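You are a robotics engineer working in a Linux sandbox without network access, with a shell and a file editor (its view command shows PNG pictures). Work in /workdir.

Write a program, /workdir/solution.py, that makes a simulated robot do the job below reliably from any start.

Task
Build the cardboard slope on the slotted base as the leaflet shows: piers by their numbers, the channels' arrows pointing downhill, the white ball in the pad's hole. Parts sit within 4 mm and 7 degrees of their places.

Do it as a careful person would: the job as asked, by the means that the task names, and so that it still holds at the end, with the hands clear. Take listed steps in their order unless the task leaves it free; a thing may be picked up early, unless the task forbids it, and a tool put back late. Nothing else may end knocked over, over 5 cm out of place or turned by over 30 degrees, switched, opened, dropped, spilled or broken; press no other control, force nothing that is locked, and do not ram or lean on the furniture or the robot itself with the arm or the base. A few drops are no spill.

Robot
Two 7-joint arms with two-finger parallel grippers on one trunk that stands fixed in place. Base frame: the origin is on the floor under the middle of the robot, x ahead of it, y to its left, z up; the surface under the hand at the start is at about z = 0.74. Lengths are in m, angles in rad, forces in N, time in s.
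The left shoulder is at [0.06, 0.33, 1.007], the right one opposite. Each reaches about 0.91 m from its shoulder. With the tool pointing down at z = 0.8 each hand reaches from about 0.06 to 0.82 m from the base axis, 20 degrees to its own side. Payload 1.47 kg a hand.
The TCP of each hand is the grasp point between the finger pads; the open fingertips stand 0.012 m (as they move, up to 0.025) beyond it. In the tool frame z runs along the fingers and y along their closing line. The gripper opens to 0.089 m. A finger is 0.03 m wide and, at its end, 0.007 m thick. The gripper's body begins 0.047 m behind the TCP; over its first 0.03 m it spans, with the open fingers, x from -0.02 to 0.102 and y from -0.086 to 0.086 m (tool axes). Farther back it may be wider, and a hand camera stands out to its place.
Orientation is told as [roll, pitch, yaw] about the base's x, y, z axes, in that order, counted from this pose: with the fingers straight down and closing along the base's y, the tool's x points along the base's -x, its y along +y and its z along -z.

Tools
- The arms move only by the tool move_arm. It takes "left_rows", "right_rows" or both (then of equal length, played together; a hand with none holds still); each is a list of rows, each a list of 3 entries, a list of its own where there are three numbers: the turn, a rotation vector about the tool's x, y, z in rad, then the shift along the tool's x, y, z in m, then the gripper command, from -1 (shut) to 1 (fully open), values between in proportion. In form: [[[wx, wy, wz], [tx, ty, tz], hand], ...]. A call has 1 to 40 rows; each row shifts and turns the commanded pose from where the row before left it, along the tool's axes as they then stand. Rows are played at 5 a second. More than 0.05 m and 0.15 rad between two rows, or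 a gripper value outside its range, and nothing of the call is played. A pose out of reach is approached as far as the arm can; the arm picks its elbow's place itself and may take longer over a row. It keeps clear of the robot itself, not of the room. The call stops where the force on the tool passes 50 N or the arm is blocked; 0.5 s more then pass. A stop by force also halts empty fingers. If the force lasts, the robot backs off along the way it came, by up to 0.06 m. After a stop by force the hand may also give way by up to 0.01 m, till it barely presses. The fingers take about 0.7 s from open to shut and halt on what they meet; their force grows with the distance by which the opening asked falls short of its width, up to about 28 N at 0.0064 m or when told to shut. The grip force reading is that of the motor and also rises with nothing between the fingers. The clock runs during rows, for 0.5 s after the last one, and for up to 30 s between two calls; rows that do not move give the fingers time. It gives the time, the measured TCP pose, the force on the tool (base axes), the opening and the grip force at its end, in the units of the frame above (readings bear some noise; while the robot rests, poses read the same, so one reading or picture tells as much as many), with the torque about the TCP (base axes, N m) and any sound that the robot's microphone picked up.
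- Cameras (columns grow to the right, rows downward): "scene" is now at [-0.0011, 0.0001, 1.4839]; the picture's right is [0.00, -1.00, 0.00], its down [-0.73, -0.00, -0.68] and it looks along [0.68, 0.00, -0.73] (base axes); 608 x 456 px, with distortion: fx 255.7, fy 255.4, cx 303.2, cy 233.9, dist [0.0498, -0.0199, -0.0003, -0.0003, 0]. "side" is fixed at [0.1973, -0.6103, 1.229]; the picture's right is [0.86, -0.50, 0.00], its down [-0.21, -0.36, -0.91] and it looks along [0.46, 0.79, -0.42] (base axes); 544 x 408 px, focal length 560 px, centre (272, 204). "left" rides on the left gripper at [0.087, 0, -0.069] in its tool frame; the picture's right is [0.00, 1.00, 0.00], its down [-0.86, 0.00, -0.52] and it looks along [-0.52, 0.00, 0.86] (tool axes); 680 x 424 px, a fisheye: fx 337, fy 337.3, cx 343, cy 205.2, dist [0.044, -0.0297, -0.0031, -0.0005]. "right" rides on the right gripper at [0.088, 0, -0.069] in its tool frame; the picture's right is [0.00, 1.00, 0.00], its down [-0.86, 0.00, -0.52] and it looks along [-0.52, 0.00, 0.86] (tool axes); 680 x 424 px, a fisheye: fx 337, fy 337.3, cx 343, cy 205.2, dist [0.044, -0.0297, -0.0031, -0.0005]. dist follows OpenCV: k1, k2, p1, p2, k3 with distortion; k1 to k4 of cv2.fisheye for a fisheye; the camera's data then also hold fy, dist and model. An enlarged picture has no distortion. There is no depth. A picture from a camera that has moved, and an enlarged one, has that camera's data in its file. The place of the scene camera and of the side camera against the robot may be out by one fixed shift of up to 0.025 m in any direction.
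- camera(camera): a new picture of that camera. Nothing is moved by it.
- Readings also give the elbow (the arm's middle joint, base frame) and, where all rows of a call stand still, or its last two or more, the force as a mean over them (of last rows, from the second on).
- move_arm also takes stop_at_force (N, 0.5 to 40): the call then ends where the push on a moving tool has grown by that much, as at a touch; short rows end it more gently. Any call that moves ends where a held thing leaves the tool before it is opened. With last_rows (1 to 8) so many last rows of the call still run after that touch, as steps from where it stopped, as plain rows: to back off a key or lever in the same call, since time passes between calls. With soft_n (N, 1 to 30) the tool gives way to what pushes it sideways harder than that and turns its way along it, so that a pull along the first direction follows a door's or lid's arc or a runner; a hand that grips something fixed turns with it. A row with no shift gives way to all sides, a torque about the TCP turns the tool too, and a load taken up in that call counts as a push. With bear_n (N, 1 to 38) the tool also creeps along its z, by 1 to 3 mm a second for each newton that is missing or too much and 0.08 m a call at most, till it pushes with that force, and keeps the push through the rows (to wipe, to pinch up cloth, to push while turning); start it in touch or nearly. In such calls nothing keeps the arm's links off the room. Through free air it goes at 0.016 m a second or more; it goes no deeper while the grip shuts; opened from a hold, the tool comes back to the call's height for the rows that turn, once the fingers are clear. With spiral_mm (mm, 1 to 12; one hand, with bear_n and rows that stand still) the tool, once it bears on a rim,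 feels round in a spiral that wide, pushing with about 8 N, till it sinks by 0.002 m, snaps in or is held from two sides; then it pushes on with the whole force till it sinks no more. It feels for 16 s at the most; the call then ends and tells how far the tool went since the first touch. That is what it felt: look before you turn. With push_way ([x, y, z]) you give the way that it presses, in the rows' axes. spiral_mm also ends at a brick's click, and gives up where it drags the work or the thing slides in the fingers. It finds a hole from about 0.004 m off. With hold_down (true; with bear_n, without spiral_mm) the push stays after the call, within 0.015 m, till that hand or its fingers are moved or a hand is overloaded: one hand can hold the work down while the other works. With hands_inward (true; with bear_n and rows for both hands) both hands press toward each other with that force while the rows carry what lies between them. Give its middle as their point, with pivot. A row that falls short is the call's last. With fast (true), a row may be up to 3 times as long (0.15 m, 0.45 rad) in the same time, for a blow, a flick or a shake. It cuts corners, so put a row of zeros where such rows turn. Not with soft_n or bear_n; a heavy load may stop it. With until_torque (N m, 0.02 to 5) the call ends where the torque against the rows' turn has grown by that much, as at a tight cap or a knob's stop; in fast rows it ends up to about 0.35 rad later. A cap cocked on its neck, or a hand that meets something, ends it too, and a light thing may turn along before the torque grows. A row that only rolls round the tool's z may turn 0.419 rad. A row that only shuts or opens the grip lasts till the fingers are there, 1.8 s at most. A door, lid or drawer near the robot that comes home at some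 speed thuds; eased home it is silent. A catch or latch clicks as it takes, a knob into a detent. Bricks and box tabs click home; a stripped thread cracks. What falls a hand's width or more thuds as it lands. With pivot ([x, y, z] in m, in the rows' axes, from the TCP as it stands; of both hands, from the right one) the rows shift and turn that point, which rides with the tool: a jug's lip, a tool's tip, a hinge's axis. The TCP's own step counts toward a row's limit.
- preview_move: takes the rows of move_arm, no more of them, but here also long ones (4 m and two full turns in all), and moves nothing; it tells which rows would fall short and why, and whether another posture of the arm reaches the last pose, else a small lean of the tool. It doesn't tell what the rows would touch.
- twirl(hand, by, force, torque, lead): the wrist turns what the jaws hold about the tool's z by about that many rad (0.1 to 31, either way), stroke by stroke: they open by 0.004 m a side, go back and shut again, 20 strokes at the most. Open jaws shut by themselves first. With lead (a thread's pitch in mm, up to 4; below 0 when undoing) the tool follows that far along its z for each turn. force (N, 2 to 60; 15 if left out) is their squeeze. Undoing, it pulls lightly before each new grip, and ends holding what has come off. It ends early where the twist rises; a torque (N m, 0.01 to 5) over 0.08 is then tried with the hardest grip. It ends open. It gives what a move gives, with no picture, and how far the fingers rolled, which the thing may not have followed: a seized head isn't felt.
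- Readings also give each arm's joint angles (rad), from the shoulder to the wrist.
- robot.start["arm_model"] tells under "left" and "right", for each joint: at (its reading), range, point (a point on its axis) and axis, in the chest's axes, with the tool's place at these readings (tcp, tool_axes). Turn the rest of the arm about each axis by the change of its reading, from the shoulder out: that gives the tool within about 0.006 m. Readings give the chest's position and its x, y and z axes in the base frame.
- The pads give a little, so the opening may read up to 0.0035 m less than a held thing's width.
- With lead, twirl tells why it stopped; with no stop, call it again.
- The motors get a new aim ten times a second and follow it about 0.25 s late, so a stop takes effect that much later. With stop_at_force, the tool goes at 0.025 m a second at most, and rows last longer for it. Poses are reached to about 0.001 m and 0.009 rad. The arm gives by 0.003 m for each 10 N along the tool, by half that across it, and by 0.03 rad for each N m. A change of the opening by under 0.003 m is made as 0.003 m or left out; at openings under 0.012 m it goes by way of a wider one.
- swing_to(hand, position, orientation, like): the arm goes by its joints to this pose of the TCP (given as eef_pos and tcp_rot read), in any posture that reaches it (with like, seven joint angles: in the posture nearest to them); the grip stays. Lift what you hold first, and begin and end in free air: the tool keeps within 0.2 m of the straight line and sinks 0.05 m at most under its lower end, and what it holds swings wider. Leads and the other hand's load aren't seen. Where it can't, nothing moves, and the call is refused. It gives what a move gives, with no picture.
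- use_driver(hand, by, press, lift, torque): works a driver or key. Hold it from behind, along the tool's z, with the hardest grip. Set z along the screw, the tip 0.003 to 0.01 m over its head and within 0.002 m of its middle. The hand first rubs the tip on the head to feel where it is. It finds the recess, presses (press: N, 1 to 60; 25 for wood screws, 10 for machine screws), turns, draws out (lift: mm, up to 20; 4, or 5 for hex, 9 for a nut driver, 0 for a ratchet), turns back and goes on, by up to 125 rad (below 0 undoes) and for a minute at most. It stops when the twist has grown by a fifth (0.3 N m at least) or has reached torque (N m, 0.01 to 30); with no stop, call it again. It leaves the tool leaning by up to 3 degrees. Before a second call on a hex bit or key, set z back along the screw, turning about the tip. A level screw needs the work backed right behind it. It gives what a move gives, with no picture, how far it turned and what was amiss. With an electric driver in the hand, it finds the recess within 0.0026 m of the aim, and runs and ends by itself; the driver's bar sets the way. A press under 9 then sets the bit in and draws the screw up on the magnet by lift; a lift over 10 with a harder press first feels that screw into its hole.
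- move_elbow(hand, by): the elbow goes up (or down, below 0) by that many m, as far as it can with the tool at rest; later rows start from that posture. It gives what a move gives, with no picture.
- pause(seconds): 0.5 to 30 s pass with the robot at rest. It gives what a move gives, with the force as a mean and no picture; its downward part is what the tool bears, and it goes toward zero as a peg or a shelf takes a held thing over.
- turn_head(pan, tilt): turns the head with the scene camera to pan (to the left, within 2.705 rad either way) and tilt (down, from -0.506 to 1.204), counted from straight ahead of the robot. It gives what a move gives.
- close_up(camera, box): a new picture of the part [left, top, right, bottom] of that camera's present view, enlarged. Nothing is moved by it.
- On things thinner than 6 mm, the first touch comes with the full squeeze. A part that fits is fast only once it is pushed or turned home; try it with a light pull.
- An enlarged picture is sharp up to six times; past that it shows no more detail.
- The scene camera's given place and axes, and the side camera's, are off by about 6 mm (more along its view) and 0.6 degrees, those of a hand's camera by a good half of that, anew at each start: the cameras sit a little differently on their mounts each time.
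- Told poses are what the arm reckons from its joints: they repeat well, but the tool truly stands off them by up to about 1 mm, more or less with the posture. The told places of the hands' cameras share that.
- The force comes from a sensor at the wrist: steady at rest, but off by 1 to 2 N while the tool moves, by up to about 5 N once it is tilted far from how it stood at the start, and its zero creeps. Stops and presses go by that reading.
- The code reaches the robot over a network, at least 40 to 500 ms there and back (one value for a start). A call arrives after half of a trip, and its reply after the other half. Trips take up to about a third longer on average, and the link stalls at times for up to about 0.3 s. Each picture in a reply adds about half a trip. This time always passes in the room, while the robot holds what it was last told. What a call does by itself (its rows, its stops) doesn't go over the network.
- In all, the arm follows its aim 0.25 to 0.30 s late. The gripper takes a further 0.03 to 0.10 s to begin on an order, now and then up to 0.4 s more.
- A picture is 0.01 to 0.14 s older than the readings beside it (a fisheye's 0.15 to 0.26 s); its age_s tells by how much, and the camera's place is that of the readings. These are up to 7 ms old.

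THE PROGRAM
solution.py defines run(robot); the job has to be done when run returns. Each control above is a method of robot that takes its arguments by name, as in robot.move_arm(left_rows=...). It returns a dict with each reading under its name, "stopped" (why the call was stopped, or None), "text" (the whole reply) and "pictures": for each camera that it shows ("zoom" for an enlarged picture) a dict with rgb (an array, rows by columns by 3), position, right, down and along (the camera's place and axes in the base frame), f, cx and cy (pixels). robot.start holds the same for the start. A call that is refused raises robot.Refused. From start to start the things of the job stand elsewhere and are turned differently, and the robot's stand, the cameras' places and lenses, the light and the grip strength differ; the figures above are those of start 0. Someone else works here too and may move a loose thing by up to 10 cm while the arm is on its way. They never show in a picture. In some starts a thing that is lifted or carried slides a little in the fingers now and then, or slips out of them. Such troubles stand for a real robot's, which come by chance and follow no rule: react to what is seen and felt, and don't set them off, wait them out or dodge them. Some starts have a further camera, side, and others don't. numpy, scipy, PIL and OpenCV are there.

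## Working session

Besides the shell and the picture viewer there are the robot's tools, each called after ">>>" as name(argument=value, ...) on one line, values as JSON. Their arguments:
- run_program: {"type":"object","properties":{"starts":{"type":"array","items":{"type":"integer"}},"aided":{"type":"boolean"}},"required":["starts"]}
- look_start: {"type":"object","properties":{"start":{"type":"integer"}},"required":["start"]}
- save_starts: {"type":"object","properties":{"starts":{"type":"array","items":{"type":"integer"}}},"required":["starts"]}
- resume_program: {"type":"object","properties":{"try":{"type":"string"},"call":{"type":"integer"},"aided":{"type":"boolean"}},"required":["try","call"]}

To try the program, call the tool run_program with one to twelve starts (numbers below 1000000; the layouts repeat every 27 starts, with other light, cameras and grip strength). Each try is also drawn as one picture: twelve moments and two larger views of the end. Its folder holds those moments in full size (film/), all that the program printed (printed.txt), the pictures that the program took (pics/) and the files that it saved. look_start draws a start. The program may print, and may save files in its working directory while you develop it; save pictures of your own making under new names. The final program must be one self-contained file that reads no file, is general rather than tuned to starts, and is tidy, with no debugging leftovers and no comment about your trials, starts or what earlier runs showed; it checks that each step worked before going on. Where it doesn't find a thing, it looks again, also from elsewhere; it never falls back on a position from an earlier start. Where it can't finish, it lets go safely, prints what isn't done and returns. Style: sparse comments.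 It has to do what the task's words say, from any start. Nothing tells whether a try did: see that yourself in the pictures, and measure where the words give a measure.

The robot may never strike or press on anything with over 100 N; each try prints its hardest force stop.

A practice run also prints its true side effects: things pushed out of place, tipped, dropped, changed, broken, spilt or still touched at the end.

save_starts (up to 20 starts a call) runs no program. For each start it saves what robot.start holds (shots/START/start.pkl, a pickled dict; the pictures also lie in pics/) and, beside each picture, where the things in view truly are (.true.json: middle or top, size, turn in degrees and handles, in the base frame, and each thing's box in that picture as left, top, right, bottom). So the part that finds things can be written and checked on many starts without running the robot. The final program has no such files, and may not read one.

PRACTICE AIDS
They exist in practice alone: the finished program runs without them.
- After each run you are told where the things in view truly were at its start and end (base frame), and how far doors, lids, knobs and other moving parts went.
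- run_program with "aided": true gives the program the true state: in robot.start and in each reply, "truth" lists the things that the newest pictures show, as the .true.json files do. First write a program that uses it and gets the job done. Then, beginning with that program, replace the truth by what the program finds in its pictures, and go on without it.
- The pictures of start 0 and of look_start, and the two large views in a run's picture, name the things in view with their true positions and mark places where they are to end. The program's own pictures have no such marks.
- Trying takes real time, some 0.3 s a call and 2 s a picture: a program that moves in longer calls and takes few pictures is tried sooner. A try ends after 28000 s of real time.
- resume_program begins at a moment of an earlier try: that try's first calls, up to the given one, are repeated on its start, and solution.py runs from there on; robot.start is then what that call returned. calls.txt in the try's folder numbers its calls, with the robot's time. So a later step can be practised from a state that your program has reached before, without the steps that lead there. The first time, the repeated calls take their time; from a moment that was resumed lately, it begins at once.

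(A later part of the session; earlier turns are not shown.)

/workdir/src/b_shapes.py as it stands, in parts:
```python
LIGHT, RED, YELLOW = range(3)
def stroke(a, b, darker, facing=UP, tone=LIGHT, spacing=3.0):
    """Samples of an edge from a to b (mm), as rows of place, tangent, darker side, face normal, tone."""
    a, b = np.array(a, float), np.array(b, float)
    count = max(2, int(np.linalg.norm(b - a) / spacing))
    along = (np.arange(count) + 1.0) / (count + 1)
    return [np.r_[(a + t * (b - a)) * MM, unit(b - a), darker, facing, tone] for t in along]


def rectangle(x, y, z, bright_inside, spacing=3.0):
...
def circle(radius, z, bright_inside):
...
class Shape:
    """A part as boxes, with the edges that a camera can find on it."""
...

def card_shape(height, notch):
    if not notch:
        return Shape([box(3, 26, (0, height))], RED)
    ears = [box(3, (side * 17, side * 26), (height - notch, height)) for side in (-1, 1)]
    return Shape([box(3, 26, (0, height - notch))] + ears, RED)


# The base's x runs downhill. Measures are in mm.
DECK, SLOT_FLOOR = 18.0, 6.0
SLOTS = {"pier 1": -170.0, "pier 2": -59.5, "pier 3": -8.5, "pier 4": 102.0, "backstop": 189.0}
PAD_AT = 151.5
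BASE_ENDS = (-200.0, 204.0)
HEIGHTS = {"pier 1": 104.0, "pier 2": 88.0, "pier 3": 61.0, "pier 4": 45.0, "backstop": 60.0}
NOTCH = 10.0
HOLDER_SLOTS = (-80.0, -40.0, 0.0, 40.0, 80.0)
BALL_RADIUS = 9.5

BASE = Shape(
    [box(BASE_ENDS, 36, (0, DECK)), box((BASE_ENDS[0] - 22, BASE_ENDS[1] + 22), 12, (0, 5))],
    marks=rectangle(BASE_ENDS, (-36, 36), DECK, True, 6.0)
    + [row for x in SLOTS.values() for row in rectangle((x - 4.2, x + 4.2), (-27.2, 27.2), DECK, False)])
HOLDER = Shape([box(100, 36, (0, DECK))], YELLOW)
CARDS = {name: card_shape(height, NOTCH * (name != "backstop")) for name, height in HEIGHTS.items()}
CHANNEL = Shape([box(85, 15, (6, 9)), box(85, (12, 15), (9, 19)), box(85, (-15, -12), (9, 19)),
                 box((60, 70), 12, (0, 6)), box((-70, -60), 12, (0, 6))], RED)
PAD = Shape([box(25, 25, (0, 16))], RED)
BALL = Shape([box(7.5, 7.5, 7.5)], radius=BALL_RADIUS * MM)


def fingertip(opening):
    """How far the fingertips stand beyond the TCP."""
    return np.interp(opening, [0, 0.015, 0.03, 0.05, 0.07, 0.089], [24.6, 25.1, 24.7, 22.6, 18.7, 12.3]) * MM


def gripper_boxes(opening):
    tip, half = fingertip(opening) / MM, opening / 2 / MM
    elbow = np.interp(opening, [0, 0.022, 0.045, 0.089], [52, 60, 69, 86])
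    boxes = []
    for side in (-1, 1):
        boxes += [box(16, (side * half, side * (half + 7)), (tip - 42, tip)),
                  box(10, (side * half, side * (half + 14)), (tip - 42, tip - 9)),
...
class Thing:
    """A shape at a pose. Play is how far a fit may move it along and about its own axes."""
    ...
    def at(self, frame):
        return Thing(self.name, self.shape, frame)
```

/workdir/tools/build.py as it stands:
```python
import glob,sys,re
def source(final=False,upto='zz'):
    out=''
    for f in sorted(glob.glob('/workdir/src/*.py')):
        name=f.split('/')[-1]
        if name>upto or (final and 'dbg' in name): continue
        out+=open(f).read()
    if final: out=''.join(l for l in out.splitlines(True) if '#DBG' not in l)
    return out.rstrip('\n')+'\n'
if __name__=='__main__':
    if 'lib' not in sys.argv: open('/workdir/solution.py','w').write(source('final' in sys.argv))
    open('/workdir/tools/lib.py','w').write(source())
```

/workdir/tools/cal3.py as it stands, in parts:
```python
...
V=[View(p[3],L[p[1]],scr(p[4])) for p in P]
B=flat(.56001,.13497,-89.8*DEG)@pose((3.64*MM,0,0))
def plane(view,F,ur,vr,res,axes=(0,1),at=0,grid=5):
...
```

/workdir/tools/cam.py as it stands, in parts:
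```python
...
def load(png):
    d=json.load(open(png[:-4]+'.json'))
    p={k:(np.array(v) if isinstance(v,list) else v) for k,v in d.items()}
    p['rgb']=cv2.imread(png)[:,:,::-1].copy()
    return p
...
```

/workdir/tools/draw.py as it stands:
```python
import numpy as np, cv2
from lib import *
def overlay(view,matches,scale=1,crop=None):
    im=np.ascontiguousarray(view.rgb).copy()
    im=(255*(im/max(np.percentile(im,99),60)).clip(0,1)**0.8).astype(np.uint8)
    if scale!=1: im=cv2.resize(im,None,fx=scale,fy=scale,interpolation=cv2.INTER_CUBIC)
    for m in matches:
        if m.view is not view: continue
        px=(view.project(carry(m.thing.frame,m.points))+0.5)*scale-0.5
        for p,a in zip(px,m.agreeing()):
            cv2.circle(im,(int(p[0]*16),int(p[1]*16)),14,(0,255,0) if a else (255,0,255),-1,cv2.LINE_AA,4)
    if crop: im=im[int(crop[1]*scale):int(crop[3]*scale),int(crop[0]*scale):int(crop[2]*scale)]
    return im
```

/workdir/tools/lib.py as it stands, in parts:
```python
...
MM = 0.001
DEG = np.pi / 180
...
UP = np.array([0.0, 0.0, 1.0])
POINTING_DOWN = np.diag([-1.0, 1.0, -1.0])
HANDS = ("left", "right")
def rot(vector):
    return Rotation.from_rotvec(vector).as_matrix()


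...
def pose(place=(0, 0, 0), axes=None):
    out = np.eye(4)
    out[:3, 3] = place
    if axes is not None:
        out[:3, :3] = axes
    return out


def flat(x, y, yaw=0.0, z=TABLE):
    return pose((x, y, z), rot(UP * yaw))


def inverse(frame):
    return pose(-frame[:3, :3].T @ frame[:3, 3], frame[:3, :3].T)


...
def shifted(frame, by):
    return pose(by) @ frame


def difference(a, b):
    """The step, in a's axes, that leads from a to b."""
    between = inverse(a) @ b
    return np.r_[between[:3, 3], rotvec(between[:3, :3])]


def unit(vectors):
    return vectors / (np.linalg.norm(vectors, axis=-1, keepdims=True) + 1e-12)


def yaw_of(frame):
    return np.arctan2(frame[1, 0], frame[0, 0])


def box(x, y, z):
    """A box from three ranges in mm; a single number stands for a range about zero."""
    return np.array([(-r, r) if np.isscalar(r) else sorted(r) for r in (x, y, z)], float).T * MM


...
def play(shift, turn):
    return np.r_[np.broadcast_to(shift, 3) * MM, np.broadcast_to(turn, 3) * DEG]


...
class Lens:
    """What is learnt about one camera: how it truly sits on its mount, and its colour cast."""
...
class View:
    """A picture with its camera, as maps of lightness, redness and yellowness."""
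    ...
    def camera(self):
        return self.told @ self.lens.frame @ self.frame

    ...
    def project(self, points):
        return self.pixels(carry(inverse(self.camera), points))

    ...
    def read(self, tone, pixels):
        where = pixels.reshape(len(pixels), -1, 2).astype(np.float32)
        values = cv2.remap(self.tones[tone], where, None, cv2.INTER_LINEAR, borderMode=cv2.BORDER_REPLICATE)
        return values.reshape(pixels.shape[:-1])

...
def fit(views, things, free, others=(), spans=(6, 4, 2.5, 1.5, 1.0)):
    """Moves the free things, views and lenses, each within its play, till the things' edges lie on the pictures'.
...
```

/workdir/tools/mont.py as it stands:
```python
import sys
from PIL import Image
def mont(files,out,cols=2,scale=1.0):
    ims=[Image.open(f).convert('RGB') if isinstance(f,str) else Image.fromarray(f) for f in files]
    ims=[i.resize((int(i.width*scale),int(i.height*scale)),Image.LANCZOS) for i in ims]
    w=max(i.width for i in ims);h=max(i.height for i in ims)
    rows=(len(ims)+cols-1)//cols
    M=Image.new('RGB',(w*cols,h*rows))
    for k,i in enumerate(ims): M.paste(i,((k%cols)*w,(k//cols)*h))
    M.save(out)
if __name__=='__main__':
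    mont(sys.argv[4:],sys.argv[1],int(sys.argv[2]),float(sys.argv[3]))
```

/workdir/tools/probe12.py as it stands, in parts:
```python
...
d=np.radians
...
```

```bash
cd /workdir
python - <<'E'
s=open('src/b_shapes.py').read()
a=s.index('def card_shape'); b=s.index('def fingertip')
s=s[:a]+'''def card_shape(height, notch):
    if not notch:
        return Shape([box(3, 26, (0, height))], RED)
    ears = [box(3, (side * 17, side * 26), (height - notch, height)) for side in (-1, 1)]
    return Shape([box(3, 26, (0, height - notch))] + ears, RED)


def arrow(x, z):
    """The edges of an arrow that is printed about x and points along x."""
    rows = []
    for side in (-1, 1):
        rows += stroke((x - 25, 1.2 * side, z), (x + 14, 1.2 * side, z), (0, -side, 0))
        rows += stroke((x + 11, 8 * side, z), (x + 25, 1.2 * side, z), (-0.45, -0.9 * side, 0))
    return rows


# The base's x runs downhill. Measures are in mm.
DECK, SLOT_FLOOR = 18.0, 6.0
SLOTS = {"pier 1": -170.0, "pier 2": -60.0, "pier 3": -10.0, "pier 4": 100.0, "backstop": 185.8}
SLOT_WIDTHS = {name: 8.4 if name == "backstop" else 6.6 for name in SLOTS}
PAD_AT = 148.0
HEIGHTS = {"pier 1": 104.0, "pier 2": 88.0, "pier 3": 61.0, "pier 4": 45.0, "backstop": 60.0}
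NOTCH = 10.0
HOLDER_SLOTS = (-80.0, -40.0, 0.0, 40.0, 80.0)
BALL_RADIUS = 9.5

BASE = Shape(
    [box(200, 36, (0, DECK)), box(222, 12, (0, 5))]
    + [box((PAD_AT + 26 * side, PAD_AT + 29.2 * side), 29.2, (DECK, DECK + 5)) for side in (-1, 1)]
    + [box((PAD_AT - 26, PAD_AT + 26), (26 * side, 29.2 * side), (DECK, DECK + 5)) for side in (-1, 1)],
    marks=rectangle((-200, 200), (-36.1, 36.1), DECK, True, 6.0)
    + [row for name, x in SLOTS.items() for half in [SLOT_WIDTHS[name] / 2]
       for row in rectangle((x - half, x + half), (-26.75, 26.75), DECK, False)])
HOLDER = Shape([box(100, 36, (0, DECK))], YELLOW)
CARDS = {name: card_shape(height, NOTCH * (name != "backstop")) for name, height in HEIGHTS.items()}
CHANNEL = Shape([box(85, 15, (6, 9)), box(85, (12, 15), (9, 19)), box(85, (-15, -12), (9, 19)),
                 box((60.5, 69.5), 13, (0, 6)), box((-69.5, -60.5), 13, (0, 6))], RED, arrow(-38, 9) + arrow(38, 9))
PAD = Shape([box(25, 25, (0, 16))], RED,
            circle(20.5, 16, False) + circle(18.9, 16, True) + circle(12.5, 16, False) + circle(10.8, 16, True))
BALL = Shape([box(7.5, 7.5, 7.5)], radius=BALL_RADIUS * MM)


'''+s[b:]
open('src/b_shapes.py','w').write(s)
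E
cat > src/e_arm.py <<'E'
def attitude(yaw, lean=(0, 0)):
    """Tool axes: fingers down, turned by yaw, then leant by a level rotation vector."""
    return rot((*lean, 0)) @ rot(UP * yaw) @ POINTING_DOWN


def yaw_and_lean(axes):
    lean = unit(np.cross(-UP, axes[:, 2])) * np.arccos(np.clip(-axes[2, 2], -1, 1))
    return yaw_of(rot(-lean) @ axes @ POINTING_DOWN), lean[:2]


SHOULDERS = {"left": np.array([0.06, 0.33, 1.007]), "right": np.array([0.06, -0.33, 1.007])}
WIDEST = 0.089


def stretch(hand, frame):
    """How far the wrist is from the shoulder at this tool pose."""
    fingers = frame[:3, 2]
    arm = frame[:3, 3] - 0.247 * fingers - SHOULDERS[hand]
    return np.linalg.norm(arm - 0.076 * unit(arm - fingers * (arm @ fingers)))


def wrist_turn(hand, frame):
    """The last joint's angle with the elbow up, from -pi to pi; it rises with the tool's yaw."""
    fingers = frame[:3, 2]
    arm = frame[:3, 3] - 0.247 * fingers - SHOULDERS[hand]
    return np.arctan2(arm @ frame[:3, 1], arm @ frame[:3, 0])


def path(hand, start, goal, shift, turn):
    """Poses from start to goal, in steps of at most shift and turn, the way round that the wrist can go."""
    (yaw, lean), (goal_yaw, goal_lean) = yaw_and_lean(start[:3, :3]), yaw_and_lean(goal[:3, :3])
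    swing = (goal_yaw - yaw + np.pi) % (2 * np.pi) - np.pi
    side = 1 if hand == "left" else -1
    turns = [(side * wrist_turn(hand, frame) + np.pi + 0.3) % (2 * np.pi) for frame in (start, goal)]
    swing += 2 * np.pi * np.round((side * (turns[1] - turns[0]) - swing) / (2 * np.pi))
    way = goal[:3, 3] - start[:3, 3]
    count = int(np.ceil(max(np.linalg.norm(way) / shift, (abs(swing) + np.linalg.norm(goal_lean - lean)) / turn, 1)))
    return [pose(start[:3, 3] + t * way, attitude(yaw + t * swing, lean + t * (goal_lean - lean)))
            for t in np.arange(1, count + 1) / count]


class Arm:
    """One arm with its gripper and camera. The aim is the pose that the robot was last told."""

    def __init__(self, rig, hand):
        self.rig, self.hand = rig, hand
        self.aim = self.tcp
        self.opening = WIDEST
        self.lens = Lens()
        self.sight = View(rig.readings["pictures"][hand], self.lens)
        self.mount = inverse(self.tcp) @ self.sight.told

    def reading(self, name):
        return np.array(self.rig.readings[f"{self.hand}_{name}"])

    @property
    def tcp(self):
        return pose(self.reading("eef_pos"), Rotation.from_euler("xyz", self.reading("tcp_rot")).as_matrix() @ POINTING_DOWN)

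    @property
    def width(self):
        return float(self.reading("grip_width"))

    def rows(self, frames):
        grip = float(np.clip(2 * self.opening / WIDEST - 1, -1, 1))
        steps = [difference(a, b) for a, b in zip([self.aim] + frames, frames)]
        return [[step[3:].tolist(), step[:3].tolist(), grip] for step in steps]

    def route(self, goals, shift, turn):
        frames = [self.aim]
        for goal in goals:
            frames += path(self.hand, frames[-1], goal, shift, turn)
        return frames[1:]

    def move(self, *goals, shift=0.035, turn=0.13, **options):
        """Goes through the goals; returns why it was stopped, or None."""
        frames = self.route(goals, shift, turn)
        for first in range(0, len(frames), 40):
            part = frames[first:first + 40]
            reply = self.rig.call("move_arm", **{self.hand + "_rows": self.rows(part)}, **options)
            self.aim = self.tcp if reply["stopped"] or "bear_n" in options else part[-1]
            if reply["stopped"]:
                return reply["stopped"]
        return None

    def grip(self, opening):
        self.opening = opening
        self.move(self.aim)

    def can_reach(self, *goals):
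        rows = self.rows(self.route(goals, 0.12, 0.5))[:40]
        return "short" not in self.rig.robot.preview_move(**{self.hand + "_rows": rows})["text"]

    def swing(self, frame, like):
        angles = Rotation.from_matrix(frame[:3, :3] @ POINTING_DOWN).as_euler("xyz")
        self.rig.call("swing_to", hand=self.hand, position=frame[:3, 3].tolist(), orientation=angles.tolist(), like=like)
        self.aim = self.tcp

    def look(self, point=None, radius=None):
        """The camera's whole picture, or an enlarged one of so much about a point."""
        if point is None:
            picture = self.rig.robot.camera(camera=self.hand)["pictures"][self.hand]
        else:
            self.sight.told = self.tcp @ self.mount
            half = np.clip(self.sight.focal[0] * np.arctan2(radius, np.linalg.norm(point - self.sight.eye)), 55, 200)
            middle = np.clip(self.sight.project(point), half, self.sight.size - half)
            corners = [int(value) for value in np.r_[middle - half, middle + half]]
            picture = self.rig.robot.close_up(camera=self.hand, box=corners)["pictures"]["zoom"]
        screens = [(arm.tcp, gripper_boxes(arm.width)) for arm in self.rig.arms]
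        view = View(picture, self.lens, screens)
        keep_view(self.hand, picture, view)  #DBG
        return view


class Rig:
    def __init__(self, robot):
        self.robot, self.readings = robot, robot.start
        self.arms = [Arm(self, hand) for hand in HANDS]

    def call(self, control, **arguments):
        self.readings = getattr(self.robot, control)(**arguments)
        log_call(self, control, arguments)  #DBG
        return self.readings


E
cat > src/d_dbg.py <<'E'
import pickle, time
np.set_printoptions(precision=2, suppress=True, linewidth=220)
_LOG = []
_COUNT = [0]


def log(*a):
    if not _LOG:
        _LOG.append(open("log.txt", "w"))
    print(*a, file=_LOG[0], flush=True)


def fmt(frame):
    return "%s %s" % (np.round(frame[:3, 3] * 1000, 1), np.round(Rotation.from_matrix(frame[:3, :3]).as_euler("xyz") / DEG, 1))


def fmd(d):
    return "%s %s" % (np.round(d[:3] * 1000, 2), np.round(d[3:] / DEG, 2))


def keep_view(hand, picture, view):
    _COUNT[0] += 1
    view.number = _COUNT[0]
    ok, png = cv2.imencode(".png", np.ascontiguousarray(picture["rgb"]))
    pickle.dump((hand, {**picture, "rgb": png}, view.lens.frame, view.lens.gains, view.screens), open("v%03d.pkl" % view.number, "wb"))
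    log("  view", view.number, hand)


def log_call(rig, control, arguments):
    r = rig.readings
    for arm in rig.arms:
        if arguments.get("hand") == arm.hand or arm.hand + "_rows" in arguments:
            y, l = yaw_and_lean(arm.tcp[:3, :3])
            opts = {k: v for k, v in arguments.items() if "rows" not in k and k not in ("hand", "position", "orientation", "like")}
            log("    %.1f %s %s %s yaw %.1f lean %s w %.1f/%.0f F %s j7 %.2f elb %s %s %s" % (r["time"], control[:5], arm.hand[0], np.round(arm.tcp[:3, 3] * 1000, 1), y / DEG, np.round(l / DEG, 1),
                arm.width * 1000, arm.reading("grasp_force"), arm.reading("ft_force"), arm.reading("joint angles")[6], np.round(arm.reading("elbow"), 2), opts or "", r["stopped"] or ""))
            extra = [k for k in r if not k.startswith(("left_", "right_", "chest", "head")) and k not in ("time", "stopped", "text", "pictures", "truth")]
            if extra:
                log("      extra", {k: r[k] for k in extra})


E
cat > src/z_main.py <<'E'
def run(robot):
    rig = Rig(robot)
    L, R = rig.arms
    like = [0.3, 0.04, 0, 1.64, 0, 1.38, -2.87]
    R.swing(pose((0.5, -0.3, 1.1), attitude(0, (0, -5 * DEG))), like)
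    L.swing(pose((0.55, 0.2, 1.1), attitude(0, (0, -5 * DEG))), like)
    L.lens.frame = pose(np.array([-1.99, 4.32, 5.19]) * MM, rot(np.array([.41, .07, -.07]) * DEG))
    base = Thing('base', BASE, flat(.56, .1313, -89.8 * DEG))
    card = Thing('pier 1', CARDS['pier 1'], flat(.640, .219, -92 * DEG, .746))
    A = attitude(178 * DEG)
    L.opening = 0.022
    L.move(pose((.640, .219, .95), A), pose((.640, .219, .90), A))
    v = L.look(card.middle, 0.1)
    fit([v], [card], {card: play((3, 3, 0), (0, 1, 1))}); log(card.fit, fmt(card.frame))
    G = card.frame @ pose((0, 0, .085), attitude(-90 * DEG))
    L.move(G, shift=0.01, stop_at_force=5)
    L.grip(0.002)
    hold = inverse(L.tcp) @ card.frame
    L.move(shifted(G, (0, 0, .03)), shifted(G, (-.08, 0, .03)))
    def slot(dx=0, dy=0, z=0, a=0, b=0, yaw=0):
        return base.frame @ pose(np.array([-170 + dx, dy, DECK + z]) * MM, rot(np.array([b, a, yaw]) * DEG))
    L.move(slot(z=5) @ inverse(hold))
    v = L.look(slot()[:3, 3] + (0, 0, 0.03), 0.09)
    fit([v], [base], {base: play((2, 2, 0), (0, 0, 0.5))}, [card.at(L.tcp @ hold)]); log(base.fit, fmt(base.frame))
    c = card.at(L.tcp @ hold)
    fit([v], [c], {c: play((1, 2, 1), (1, 0.2, 0.2))}, [base]); log(c.fit, fmd(difference(L.tcp @ hold, c.frame)))
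    hold = inverse(L.tcp) @ c.frame
    def where(tag):
        log(tag, fmd(difference(slot(), L.tcp @ hold)))
    for dx in (-1.5, -1, -.5, 0, .5, 1, 1.5):
        L.move(slot(dx, 0, 3) @ inverse(hold)); where('above')
        L.move(slot(dx, 0, -6) @ inverse(hold), shift=0.001, stop_at_force=3); where('DIRECT dx %s' % dx)
        L.move(shifted(L.aim, (0, 0, 0.008)), shift=0.004)
    for dy in (-2, -1, 1, 2):
        L.move(slot(0, dy, 3) @ inverse(hold)); where('above')
        L.move(slot(0, dy, -6) @ inverse(hold), shift=0.001, stop_at_force=3); where('DIRECT dy %s' % dy)
        L.move(shifted(L.aim, (0, 0, 0.008)), shift=0.004)
    for dx, dy in ((1.5, 0), (-1, 1.5), (1, -1.5)):
        L.move(slot(dx, dy, 1.5) @ inverse(hold)); where('above')
        L.move(L.aim, bear_n=8, spiral_mm=3); where('SPIRAL %s %s' % (dx, dy)); log(rig.readings['text'][:400])
        L.move(shifted(L.aim, (0, 0, 0.016)), shift=0.004)
        v = L.look(slot()[:3, 3] + (0, 0, 0.03), 0.09)
        c = card.at(L.tcp @ hold)
        fit([v], [c], {c: play((1, 2, 1), (1, 0.2, 0.2))}, [base]); log(c.fit, fmd(difference(L.tcp @ hold, c.frame)))
E
python tools/build.py
```

```text
(no output)
```

>>> run_program(starts=[0])

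```text
start 0: the program ran to its end; ended at 130 s after 54 calls; force stops 0; side effects: slope pier1 is still touched; picture: runs/013_start0/film.png
truly, at the start (base frame, m): card pier middle [0.638, 0.217, 0.798], turned -92.0 degrees; card pier middle [0.643, 0.337, 0.79], turned -92.0 degrees; card pier middle [0.637, 0.177, 0.776], turned -92.0 degrees; card pier middle [0.641, 0.297, 0.769], turned -92.0 degrees; card backstop middle [0.64, 0.257, 0.776], turned -92.0 degrees; card channel middle [0.66, -0.055, 0.749], turned -97.0 degrees; card channel middle [0.736, 0.015, 0.749], turned -92.0 degrees; target pad middle [0.654, -0.199, 0.748], turned 31.0 degrees; white ball middle [0.773, -0.197, 0.749], turned -22.0 degrees; pier holder middle [0.64, 0.257, 0.749], turned -92.0 degrees; orange ball middle [0.532, -0.322, 0.755], turned 90.0 degrees; metal spacer middle [0.576, -0.298, 0.76], turned -90.0 degrees
truly, at the end (base frame, m): card pier middle [0.556, 0.3, 0.809], turned -90.0 degrees; card pier middle [0.642, 0.34, 0.79], turned -92.0 degrees; card pier middle [0.637, 0.179, 0.776], turned -92.0 degrees; card pier middle [0.641, 0.299, 0.769], turned -92.0 degrees; card backstop middle [0.639, 0.259, 0.776], turned -92.0 degrees; card channel middle [0.66, -0.055, 0.749], turned -97.0 degrees; card channel middle [0.736, 0.015, 0.749], turned -92.0 degrees; target pad middle [0.654, -0.199, 0.748], turned 31.0 degrees; white ball middle [0.773, -0.197, 0.749], turned -22.0 degrees; pier holder middle [0.639, 0.259, 0.749], turned -92.0 degrees; orange ball middle [0.532, -0.322, 0.755], turned 90.0 degrees; metal spacer middle [0.576, -0.298, 0.76], turned -90.0 degrees; metal spacer middle [0.576, -0.346, 0.76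], turned -90.0 degrees; orange ball middle [0.532, -0.37, 0.755], turned 90.0 degrees; metal spacer middle [0.576, -0.394, 0.76], turned -90.0 degrees; metal spacer middle [0.624, -0.298, 0.76], turned -90.0 degrees
```

```bash
cd /workdir; cut -c1-260 runs/013_start0/log.txt
```

```text
    2.6 swing r [ 500.1 -299.4 1099.8] yaw 0.0 lean [ 0.  -4.9] w 88.8/0 F [-0.1  0.2 -0.2] j7 -3.04 elb [ 0.06 -0.34  1.3 ]  
    5.0 swing l [ 550.5  199.9 1100.2] yaw -0.1 lean [-0.1 -5.1] w 88.8/0 F [-0.1  0.   0.4] j7 -2.88 elb [0.12 0.31 1.3 ]  
    11.4 move_ l [639.5 219.3 900. ] yaw 177.9 lean [0.  0.1] w 21.6/0 F [ 0.3  0.3 -0.1] j7 0.02 elb [0.23 0.26 1.24]  
      extra {"left joints allow a turn about the tool's z of": [3.316, -3.491]}
  view 1 left
0.42424242424242425 [638.1 220.9 746. ] [  0.    1.  -91.9]
    16.1 move_ l [636.8 219.8 830.2] yaw 178.4 lean [1.  0.1] w 21.6/0 F [0.6 0.1 0.2] j7 0.02 elb [0.25 0.25 1.23] {'stop_at_force': 5} 
      extra {"left joints allow a turn about the tool's z of": [3.665, -3.491]}
    18.1 move_ l [636.7 219.4 830.5] yaw 178.3 lean [0.9 0.1] w 6.1/27 F [ 0.5 -0.4  0.1] j7 0.02 elb [0.25 0.25 1.23]  
      extra {"left joints allow a turn about the tool's z of": [3.665, -3.491]}
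    20.3 move_ l [556.7 219.7 860.4] yaw 178.3 lean [1.  0.1] w 6.1/27 F [0.  0.2 0.3] j7 0.10 elb [0.18 0.27 1.28]  
      extra {"left joints allow a turn about the tool's z of": [3.316, -3.491]}
    21.9 move_ l [556.8 302.1 847.2] yaw -179.8 lean [-0.   0.2] w 6.1/27 F [ 0.2 -0.2  0.4] j7 -0.05 elb [0.18 0.29 1.28]  
      extra {"left joints allow a turn about the tool's z of": [3.142, -3.665]}
  view 2 left
0.9101123595505618 [559.9 131.6 740. ] [  0.   0. -90.]
0.9666666666666667 [-0.49  0.03  0.39] [-0.78 -0.15  0.01]
    24.0 move_ l [556.1 303.3 845. ] yaw -179.7 lean [ 0.1 -0.6] w 6.1/27 F [ 0.5  0.1 -0.1] j7 -0.06 elb [0.18 0.29 1.28]  
      extra {"left joints allow a turn about the tool's z of": [3.142, -3.665]}
above [-2.48 -1.16  2.92] [-0.02 -0.01  0.12]
    27.1 move_ l [555.9 302.4 835.8] yaw -179.8 lean [-0.3 -0.6] w 6.1/27 F [ 0.6 -2.4  0.9] j7 -0.07 elb [0.18 0.29 1.27] {'stop_at_force': 3} 
      extra {"left joints allow a turn about the tool's z of": [3.142, -3.665]}
DIRECT dx -1.5 [-1.07 -1.36 -6.28] [-0.02 -0.35  0.  ]
    28.7 move_ l [555.7 303.  844.3] yaw -179.7 lean [ 0.1 -0.6] w 6.1/27 F [0.  0.3 0.2] j7 -0.05 elb [0.18 0.29 1.28]  
      extra {"left joints allow a turn about the tool's z of": [3.142, -3.665]}
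    30.1 move_ l [555.6 302.7 845.1] yaw -179.7 lean [ 0.1 -0.6] w 6.1/27 F [-0.3  0.1  0.1] j7 -0.05 elb [0.18 0.29 1.28]  
      extra {"left joints allow a turn about the tool's z of": [3.142, -3.665]}
above [-1.96 -1.67  3.02] [-0.02  0.05  0.12]
    33.1 move_ l [555.9 302.1 835.8] yaw -179.8 lean [ 0.  -0.5] w 6.1/27 F [ 0.4 -0.2  0.1] j7 -0.06 elb [0.18 0.29 1.27] {'stop_at_force': 3} 
      extra {"left joints allow a turn about the tool's z of": [3.142, -3.665]}
DIRECT dx -1 [-1.19 -1.53 -6.28] [-0.13 -0.06  0.01]
    34.9 move_ l [555.9 302.3 844.1] yaw -179.7 lean [ 0.1 -0.6] w 6.1/27 F [0.1 0.1 0.1] j7 -0.05 elb [0.18 0.29 1.28]  
      extra {"left joints allow a turn about the tool's z of": [3.142, -3.665]}
    36.1 move_ l [555.8 302.1 844.9] yaw -179.7 lean [ 0.1 -0.6] w 6.1/28 F [-0.1 -0.1  0.1] j7 -0.05 elb [0.18 0.29 1.28]  
      extra {"left joints allow a turn about the tool's z of": [3.142, -3.665]}
above [-1.36 -1.47  2.82] [-0.02  0.05  0.12]
    39.1 move_ l [555.9 302.  836.5] yaw -179.8 lean [ 0.  -0.5] w 6.1/27 F [0.1 0.1 0.3] j7 -0.07 elb [0.18 0.29 1.27] {'stop_at_force': 3} 
      extra {"left joints allow a turn about the tool's z of": [3.142, -3.665]}
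DIRECT dx -0.5 [-1.09 -1.53 -5.58] [-0.13 -0.06  0.01]
    40.8 move_ l [556.  302.1 844.3] yaw -179.7 lean [ 0.1 -0.6] w 6.1/27 F [ 0.1 -0.4 -0.3] j7 -0.07 elb [0.18 0.29 1.28]  
      extra {"left joints allow a turn about the tool's z of": [3.142, -3.665]}
    42.1 move_ l [555.8 300.9 845. ] yaw -179.7 lean [ 0.1 -0.6] w 6.1/27 F [ 0.  -0.1 -0.2] j7 -0.06 elb [0.18 0.29 1.28]  
      extra {"left joints allow a turn about the tool's z of": [3.142, -3.665]}
above [-0.16 -1.47  2.92] [-0.02  0.05  0.07]
    45.1 move_ l [555.7 301.5 836. ] yaw -179.8 lean [ 0.1 -0.5] w 6.1/27 F [0.2 0.5 0.3] j7 -0.07 elb [0.18 0.29 1.27] {'stop_at_force': 3} 
      extra {"left joints allow a turn about the tool's z of": [3.142, -3.665]}
DIRECT dx 0 [-0.76 -1.73 -6.08] [-0.13  0.05  0.01]
    46.8 move_ l [555.8 301.1 844.3] yaw -179.7 lean [ 0.1 -0.6] w 6.1/26 F [0.2 0.4 0.1] j7 -0.06 elb [0.18 0.29 1.28]  
      extra {"left joints allow a turn about the tool's z of": [3.142, -3.665]}
    48.1 move_ l [555.9 301.3 845.2] yaw -179.7 lean [ 0.1 -0.6] w 6.1/27 F [-0.1  0.3 -0.1] j7 -0.06 elb [0.18 0.29 1.28]  
      extra {"left joints allow a turn about the tool's z of": [3.142, -3.665]}
above [-0.56 -1.45  3.12] [-0.08  0.05  0.12]
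    51.2 move_ l [555.9 301.3 835.9] yaw -179.8 lean [ 0.1 -0.5] w 6.1/27 F [0.2 0.  0.1] j7 -0.07 elb [0.18 0.29 1.27] {'stop_at_force': 3} 
      extra {"left joints allow a turn about the tool's z of": [3.142, -3.665]}
DIRECT dx 0.5 [-0.47 -1.53 -6.18] [-0.13 -0.01  0.01]
    52.9 move_ l [556.4 301.3 844.4] yaw -179.7 lean [ 0.1 -0.6] w 6.1/27 F [0.4 0.2 0.1] j7 -0.06 elb [0.18 0.29 1.28]  
      extra {"left joints allow a turn about the tool's z of": [3.142, -3.665]}
    54.2 move_ l [556.4 300.3 845.1] yaw -179.7 lean [ 0.1 -0.6] w 6.1/27 F [0.1 0.5 0.1] j7 -0.06 elb [0.18 0.29 1.28]  
      extra {"left joints allow a turn about the tool's z of": [3.142, -3.665]}
above [ 0.44 -0.87  3.02] [-0.02  0.05  0.12]
    57.3 move_ l [555.8 300.8 836.9] yaw -179.8 lean [ 0.4 -0.5] w 6.1/27 F [-0.3  2.4  0.9] j7 -0.06 elb [0.18 0.29 1.27] {'stop_at_force': 3} 
      extra {"left joints allow a turn about the tool's z of": [3.142, -3.665]}
DIRECT dx 1 [-0.48 -1.63 -5.17] [-0.13  0.34  0.01]
    58.9 move_ l [555.9 300.  844.6] yaw -179.8 lean [ 0.1 -0.6] w 6.1/27 F [ 0.1 -0.1  0.2] j7 -0.06 elb [0.18 0.29 1.28]  
      extra {"left joints allow a turn about the tool's z of": [3.142, -3.665]}
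    60.2 move_ l [555.6 300.2 845.2] yaw -179.7 lean [ 0.1 -0.6] w 6.1/27 F [0.3 0.  0. ] j7 -0.06 elb [0.18 0.29 1.28]  
      extra {"left joints allow a turn about the tool's z of": [3.142, -3.665]}
above [ 0.54 -1.75  3.12] [-0.07  0.05  0.07]
    63.0 move_ l [555.9 300.6 839.6] yaw -179.8 lean [ 0.2 -0.5] w 6.1/27 F [0.3 0.6 0. ] j7 -0.06 elb [0.18 0.29 1.28] {'stop_at_force': 3} stopped in row 9 (left hand): the force on the tool changed by as much as was asked; the commanded pose now lies on the
      extra {"left joints allow a turn about the tool's z of": [3.142, -3.665], 'stopped in row 9 (left hand)': "the force on the tool changed by as much as was asked; the commanded pose now lies on the row's line, as far along as the tool got"}
DIRECT dx 1.5 [-0.03 -1.53 -2.48] [-0.13  0.17  0.01]
    64.8 move_ l [555.7 299.6 848. ] yaw -179.8 lean [ 0.1 -0.6] w 6.1/27 F [-0.1  0.5 -0.6] j7 -0.05 elb [0.18 0.29 1.28]  
      extra {"left joints allow a turn about the tool's z of": [3.142, -3.665]}
    66.0 move_ l [555.5 299.7 845.8] yaw -179.7 lean [ 0.1 -0.5] w 6.1/28 F [0.2 0.3 0. ] j7 -0.06 elb [0.18 0.29 1.28]  
      extra {"left joints allow a turn about the tool's z of": [3.142, -3.665]}
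above [ 1.04 -2.02  3.72] [-0.19  0.05  0.12]
    68.8 move_ l [555.5 300.7 840.1] yaw -179.8 lean [ 0.2 -0.5] w 6.1/27 F [0.3 0.7 0.5] j7 -0.06 elb [0.18 0.29 1.28] {'stop_at_force': 3} stopped in row 8 (left hand): the force on the tool changed by as much as was asked; the commanded pose now lies on the
      extra {"left joints allow a turn about the tool's z of": [3.142, -3.665], 'stopped in row 8 (left hand)': "the force on the tool changed by as much as was asked; the commanded pose now lies on the row's line, as far along as the tool got"}
DIRECT dy -2 [-0.13 -1.93 -1.98] [-0.13  0.17  0.01]
    70.5 move_ l [555.2 300.3 848.3] yaw -179.7 lean [ 0.1 -0.5] w 6.1/27 F [-0.1  0.4  0.1] j7 -0.05 elb [0.18 0.29 1.28]  
      extra {"left joints allow a turn about the tool's z of": [3.142, -3.665]}
    71.8 move_ l [556.5 299.9 845.3] yaw -179.7 lean [ 0.1 -0.5] w 6.1/28 F [0.4 0.4 0. ] j7 -0.06 elb [0.18 0.29 1.28]  
      extra {"left joints allow a turn about the tool's z of": [3.142, -3.665]}
above [ 0.84 -0.94  3.22] [-0.13  0.05  0.12]
    74.8 move_ l [555.5 300.9 838.5] yaw -179.8 lean [ 0.4 -0.6] w 6.1/27 F [-0.3  1.2 -0.1] j7 -0.06 elb [0.18 0.29 1.28] {'stop_at_force': 3} stopped in row 10 (left hand): the force on the tool changed by as much as was asked; the commanded pose now lies on
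      extra {"left joints allow a turn about the tool's z of": [3.142, -3.665], 'stopped in row 10 (left hand)': "the force on the tool changed by as much as was asked; the commanded pose now lies on the row's line, as far along as the tool got"}
DIRECT dy -1 [-0.58 -1.77 -3.57] [-0.02  0.34  0.01]
    76.4 move_ l [556.2 300.3 846.4] yaw -179.8 lean [-0.3 -1.1] w 6.1/27 F [-0.1 -0.3  0. ] j7 -0.07 elb [0.18 0.29 1.28]  
      extra {"left joints allow a turn about the tool's z of": [3.142, -3.665]}
    77.7 move_ l [558.6 300.2 845.3] yaw -179.8 lean [-0.3 -1. ] w 6.1/27 F [ 0.2  0.5 -0.2] j7 -0.07 elb [0.18 0.29 1.28]  
      extra {"left joints allow a turn about the tool's z of": [3.142, -3.665]}
above [1.13 1.84 3.24] [ 0.33 -0.35  0.  ]
    80.0 move_ l [558.7 300.6 841.5] yaw -179.9 lean [-0.3 -1. ] w 6.1/27 F [0.5 0.7 0.2] j7 -0.07 elb [0.18 0.29 1.27] {'stop_at_force': 3} stopped in row 7 (left hand): the force on the tool changed by as much as was asked; the commanded pose now lies on the
      extra {"left joints allow a turn about the tool's z of": [3.142, -3.665], 'stopped in row 7 (left hand)': "the force on the tool changed by as much as was asked; the commanded pose now lies on the row's line, as far along as the tool got"}
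DIRECT dy 1 [ 0.74  1.94 -0.56] [ 0.33 -0.35 -0.11]
    81.7 move_ l [558.7 300.1 849.7] yaw -179.8 lean [-0.3 -1. ] w 6.1/26 F [-0.3 -0.1  0. ] j7 -0.06 elb [0.18 0.29 1.28]  
      extra {"left joints allow a turn about the tool's z of": [3.142, -3.665]}
    83.0 move_ l [559.3 300.1 845.4] yaw -179.8 lean [-0.3 -0.5] w 6.1/27 F [0.2 0.2 0.1] j7 -0.07 elb [0.18 0.29 1.28]  
      extra {"left joints allow a turn about the tool's z of": [3.142, -3.665]}
above [1.23 1.87 3.32] [-0.13 -0.35  0.  ]
    85.6 move_ l [559.5 300.4 841.8] yaw -179.9 lean [-0.3 -0.5] w 6.1/27 F [0.1 0.3 0.8] j7 -0.07 elb [0.18 0.29 1.27] {'stop_at_force': 3} stopped in row 8 (left hand): the force on the tool changed by as much as was asked; the commanded pose now lies on the
      extra {"left joints allow a turn about the tool's z of": [3.142, -3.665], 'stopped in row 8 (left hand)': "the force on the tool changed by as much as was asked; the commanded pose now lies on the row's line, as far along as the tool got"}
DIRECT dy 2 [ 0.94  2.07 -0.28] [-0.13 -0.35 -0.11]
    87.2 move_ l [559.1 300.3 849.8] yaw -179.8 lean [-0.3 -0.5] w 6.1/28 F [ 0.2  0.3 -0.2] j7 -0.07 elb [0.18 0.29 1.28]  
      extra {"left joints allow a turn about the tool's z of": [3.142, -3.665]}
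    88.5 move_ l [556.6 299.6 843.3] yaw -179.9 lean [ 0.2 -0.5] w 6.1/27 F [0.3 0.2 0.3] j7 -0.05 elb [0.18 0.29 1.28]  
      extra {"left joints allow a turn about the tool's z of": [3.142, -3.665]}
above [ 0.98 -0.83  1.22] [-0.13  0.17 -0.1 ]
    92.6 move_ l [557.5 300.8 830.3] yaw -179.8 lean [0.4 0.5] w 6.1/27 F [-0.1  0.7  1. ] j7 -0.07 elb [0.19 0.29 1.27] {'bear_n': 8, 'spiral_mm': 3} stopped in row 1 (left hand): it sank and bears again, or is held from two sides; the commanded pose is now t
      extra {"left joints allow a turn about the tool's z of": [3.142, -3.665], 'the left tool went since the first touch': [0.0005, 0.0003, -0.0094], 'stopped in row 1 (left hand)': 'it sank and bears again, or is held from two sides; the commanded pose is no
SPIRAL 1.5 0 [ -0.47  -1.45 -11.8 ] [-1.16  0.34  0.01]
time: 92.6
left_eef_pos: [0.5575, 0.3008, 0.8303]
left_tcp_rot: [-0.007, -0.009, -3.138]
left_ft_force: [-0.1, 0.7, 1.0]
left_mean force: [-1.48, 1.08, 5.35]
left_moment: [-0.02, 0.01, 0.01]
left_grip_width: 0.0061
left_grasp_force: 27.0
left_joint angles: [0.49, 0.316, -0.447, 2.094, 0.183, 0.778, -0.068]
left_elbow: [0.191, 0.2861, 1.271]
right_eef_pos: [0.4999, -0.2987, 1.1]
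right_tcp_rot: [0.0
    94.7 move_ l [557.8 301.1 846.3] yaw -179.8 lean [0.4 0.6] w 6.1/27 F [-0.1  0.4 -0.3] j7 -0.05 elb [0.18 0.29 1.27]  
      extra {"left joints allow a turn about the tool's z of": [3.142, -3.665]}
  view 3 left
0.9555555555555556 [0.15 0.42 0.26] [-0.57 -0.09 -0.  ]
    96.7 move_ l [559.5 301.4 843.7] yaw -179.9 lean [-0.1 -0.7] w 6.1/27 F [-0.1  0.2 -0.2] j7 -0.07 elb [0.18 0.29 1.27]  
      extra {"left joints allow a turn about the tool's z of": [3.142, -3.665]}
above [-0.31  2.32  1.62] [ 0.04 -0.18 -0.11]
    104.4 move_ l [556.4 299.1 830.4] yaw -179.7 lean [ 2.  -0.4] w 6.1/27 F [-0.2  0.6  1.3] j7 -0.02 elb [0.19 0.28 1.27] {'bear_n': 8, 'spiral_mm': 3} stopped in row 1 (left hand): it sank and bears again, or is held from two sides; the commanded pose is no
      extra {"left joints allow a turn about the tool's z of": [3.142, -3.665], 'the left tool went since the first touch': [-0.0036, -0.0027, -0.0112], 'stopped in row 1 (left hand)': 'it sank and bears again, or is held from two sides; the commanded pose is 
SPIRAL -1 1.5 [ -1.14  -1.22 -11.61] [-0.25  1.94  0.14]
time: 104.4
left_eef_pos: [0.5564, 0.2991, 0.8304]
left_tcp_rot: [-0.035, 0.007, -3.136]
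left_ft_force: [-0.2, 0.6, 1.3]
left_mean force: [-0.84, 1.0, 6.51]
left_moment: [0.02, 0.06, 0.01]
left_grip_width: 0.0061
left_grasp_force: 27.0
left_joint angles: [0.506, 0.304, -0.447, 2.115, 0.14, 0.752, -0.019]
left_elbow: [0.1868, 0.2848, 1.272]
right_eef_pos: [0.5, -0.2987, 1.1]
right_tcp_rot: [0.0, -0
    106.5 move_ l [556.1 299.1 846.1] yaw -179.6 lean [ 1.9 -0.4] w 6.1/28 F [ 0.5  0.5 -0.4] j7 -0.01 elb [0.18 0.29 1.28]  
      extra {"left joints allow a turn about the tool's z of": [3.142, -3.665]}
  view 4 left
0.9555555555555556 [0.25 0.26 0.36] [-0.59 -0.1  -0.  ]
    108.6 move_ l [555.2 300.  843.4] yaw -179.9 lean [ 0.  -0.5] w 6.1/27 F [ 0.3  0.4 -0.4] j7 -0.05 elb [0.18 0.29 1.28]  
      extra {"left joints allow a turn about the tool's z of": [3.142, -3.665]}
above [ 0.91 -2.23  1.32] [-0.13 -0.06 -0.11]
    127.3 move_ l [555.5 301.7 830. ] yaw 179.4 lean [ 0.1 -1.1] w 6.1/27 F [2.1 1.  9. ] j7 -0.07 elb [0.19 0.29 1.27] {'bear_n': 8, 'spiral_mm': 3} 
      extra {"left joints allow a turn about the tool's z of": [3.142, -3.665], 'the left tool went since the first touch': [-0.0008, 0.0006, 0.0]}
SPIRAL 1 -1.5 [ -0.92  -1.08 -12.05] [ 0.44  0.05 -0.8 ]
time: 127.3
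left_eef_pos: [0.5555, 0.3017, 0.83]
left_tcp_rot: [-0.002, 0.019, 3.131]
left_ft_force: [2.1, 1.0, 9.0]
left_mean force: [0.45, 2.71, 7.42]
left_moment: [0.04, 0.0, 0.1]
left_grip_width: 0.0061
left_grasp_force: 26.9
left_joint angles: [0.459, 0.29, -0.412, 2.133, 0.168, 0.731, -0.073]
left_elbow: [0.186, 0.2911, 1.274]
right_eef_pos: [0.4998, -0.2987, 1.1]
right_tcp_rot: [0.0, -0.086
    129.3 move_ l [554.  301.8 841. ] yaw -179.7 lean [ 0.1 -1. ] w 6.1/27 F [2.8 0.2 0.6] j7 -0.04 elb [0.18 0.29 1.28]  
      extra {"left joints allow a turn about the tool's z of": [3.142, -3.665]}
  view 5 left
0.9333333333333333 [-0.14  0.85  0.51] [-0.76 -0.07  0.  ]
```

```bash
cd /workdir; cat > tools/rv.py <<'E'
import sys,pickle,glob; sys.path.insert(0,'/workdir/tools')
from lib import *
from draw import overlay
from mont import mont
def loadv(run,n,lens=None):
    hand,p,frame,gains,screens=pickle.load(open(glob.glob('/workdir/runs/'+run+'*')[0]+'/v%03d.pkl'%n,'rb'))
    p['rgb']=cv2.imdecode(p['rgb'],1)
    if lens is None: lens=Lens(); lens.frame=frame; lens.gains=gains
    v=View(p,lens,screens); v.hand=hand
    return v
def tonepic(v,k,lo,hi): return np.dstack([((v.tones[k]-lo)/(hi-lo)*255).clip(0,255).astype(np.uint8)]*3)
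if __name__=='__main__':
    mont([loadv(sys.argv[1],int(n)).rgb for n in sys.argv[4:]],'/workdir/view/a.png',int(sys.argv[2]),float(sys.argv[3]))
E
cat > tools/t1.py <<'E'
from rv import *
v=loadv('013',1)
card = Thing('pier 1', CARDS['pier 1'], flat(.640, .219, -92 * DEG, .746))
m=fit([v], [card], {card: play((3, 3, 0), (0, 1, 1))})
a=overlay(v,m,1); b=tonepic(v,1,-0.05,0.3)
v=loadv('013',2)
base = Thing('base', BASE, flat(.56, .1313, -89.8 * DEG))
c=Thing('pier 1', CARDS['pier 1'],v.screens[0][0]@inverse(pose((.6367,.2194,.8305),attitude(178.3*DEG,(.9*DEG,.1*DEG))))@card.frame)
m=fit([v], [base,c], {base: play((2, 2, 0), (0, 0, 0.5)),c: play((1, 2, 1), (1, 0.2, 0.2))})
mont([a,b,overlay(v,m,1),tonepic(v,1,-0.05,0.3)],'/workdir/view/a.png',2,1)
E
cd tools; python t1.py
```

```text
(no output)
```

View /workdir/view/a.png

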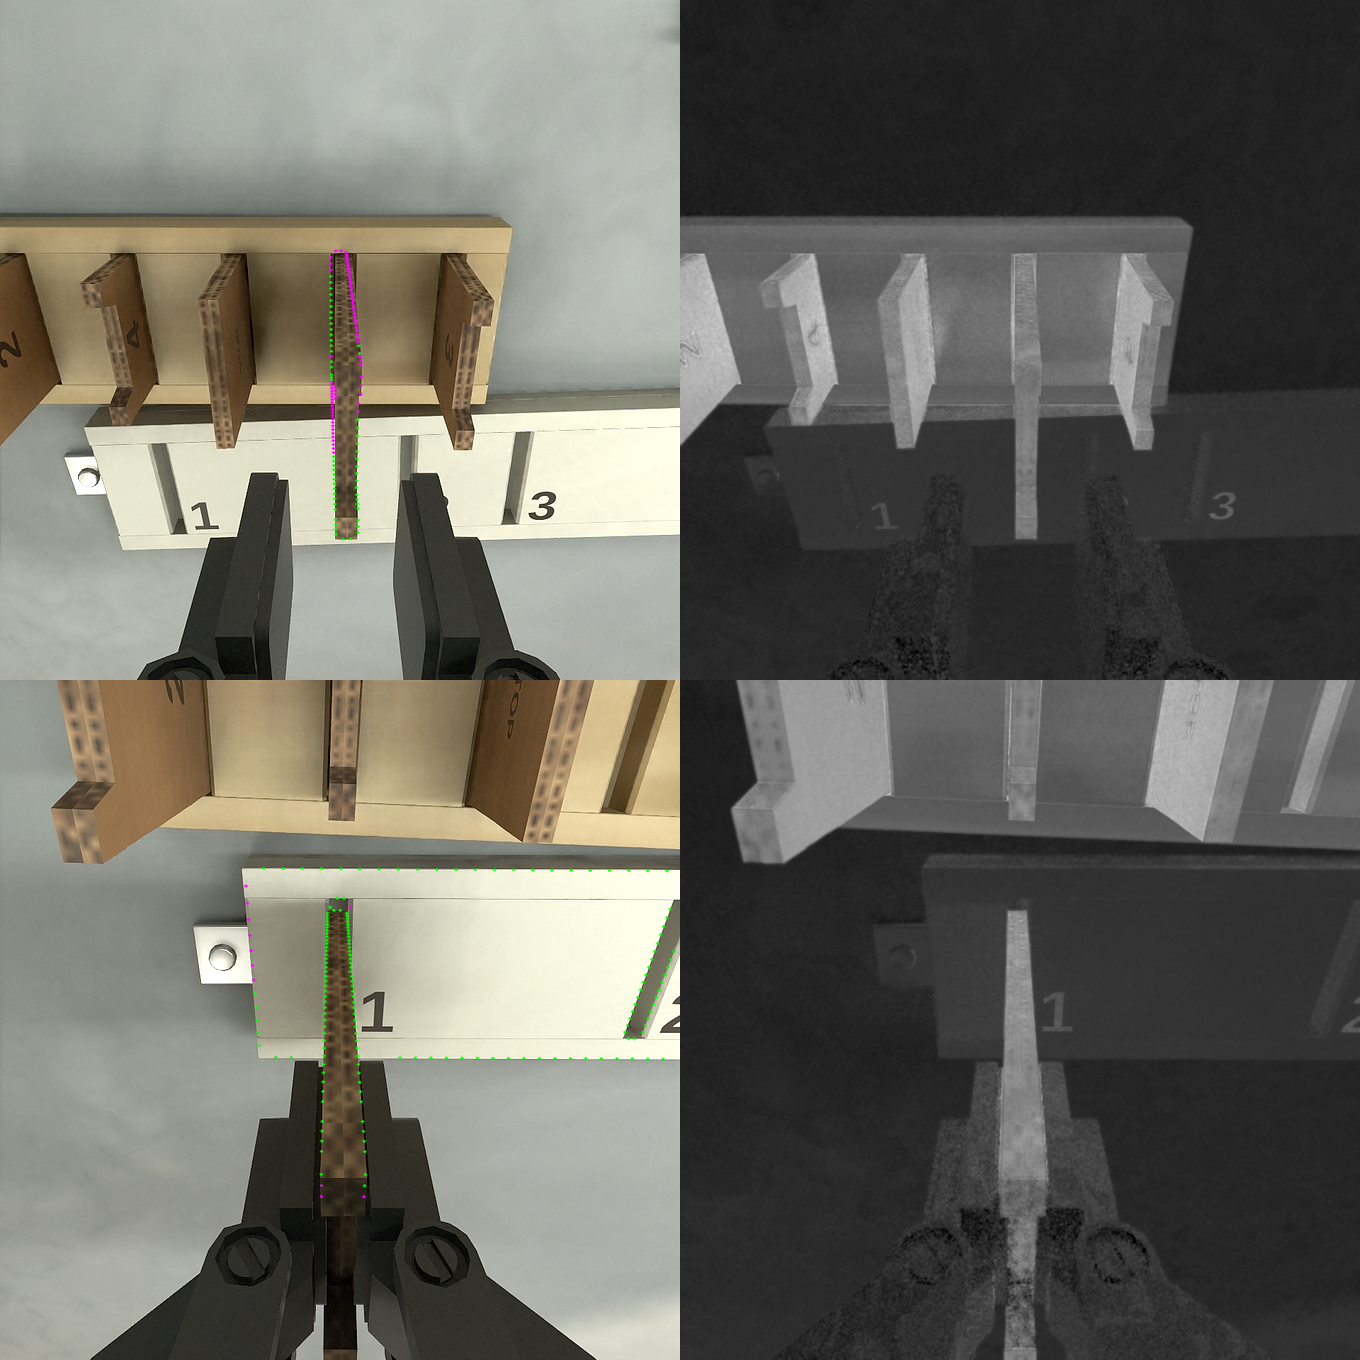

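```bash
cd /workdir/tools; cat > t2.py <<'E'
from cal3 import *
import rv
v1=rv.loadv('013',2)
base = Thing('base', BASE, B.copy())
ims=[]
def refit(v):
    base.frame=B.copy(); fit([v],[base],{v:play(2,0.3)},spans=(3,2,1.5,1)); return v
for v,x in ((V[15],-170),(V[0],-170),(V[14],-60),(V[4],-60),(V[14],-10),(V[2],100),(V[3],100),(V[2],186)):
    refit(v)
    ims.append(plane(v,B,(x-22,x+22),(-32,8),.1,at=18,grid=4))
mont(ims,'/workdir/view/a.png',4,1)
E
python t2.py
```

```text
(no output)
```

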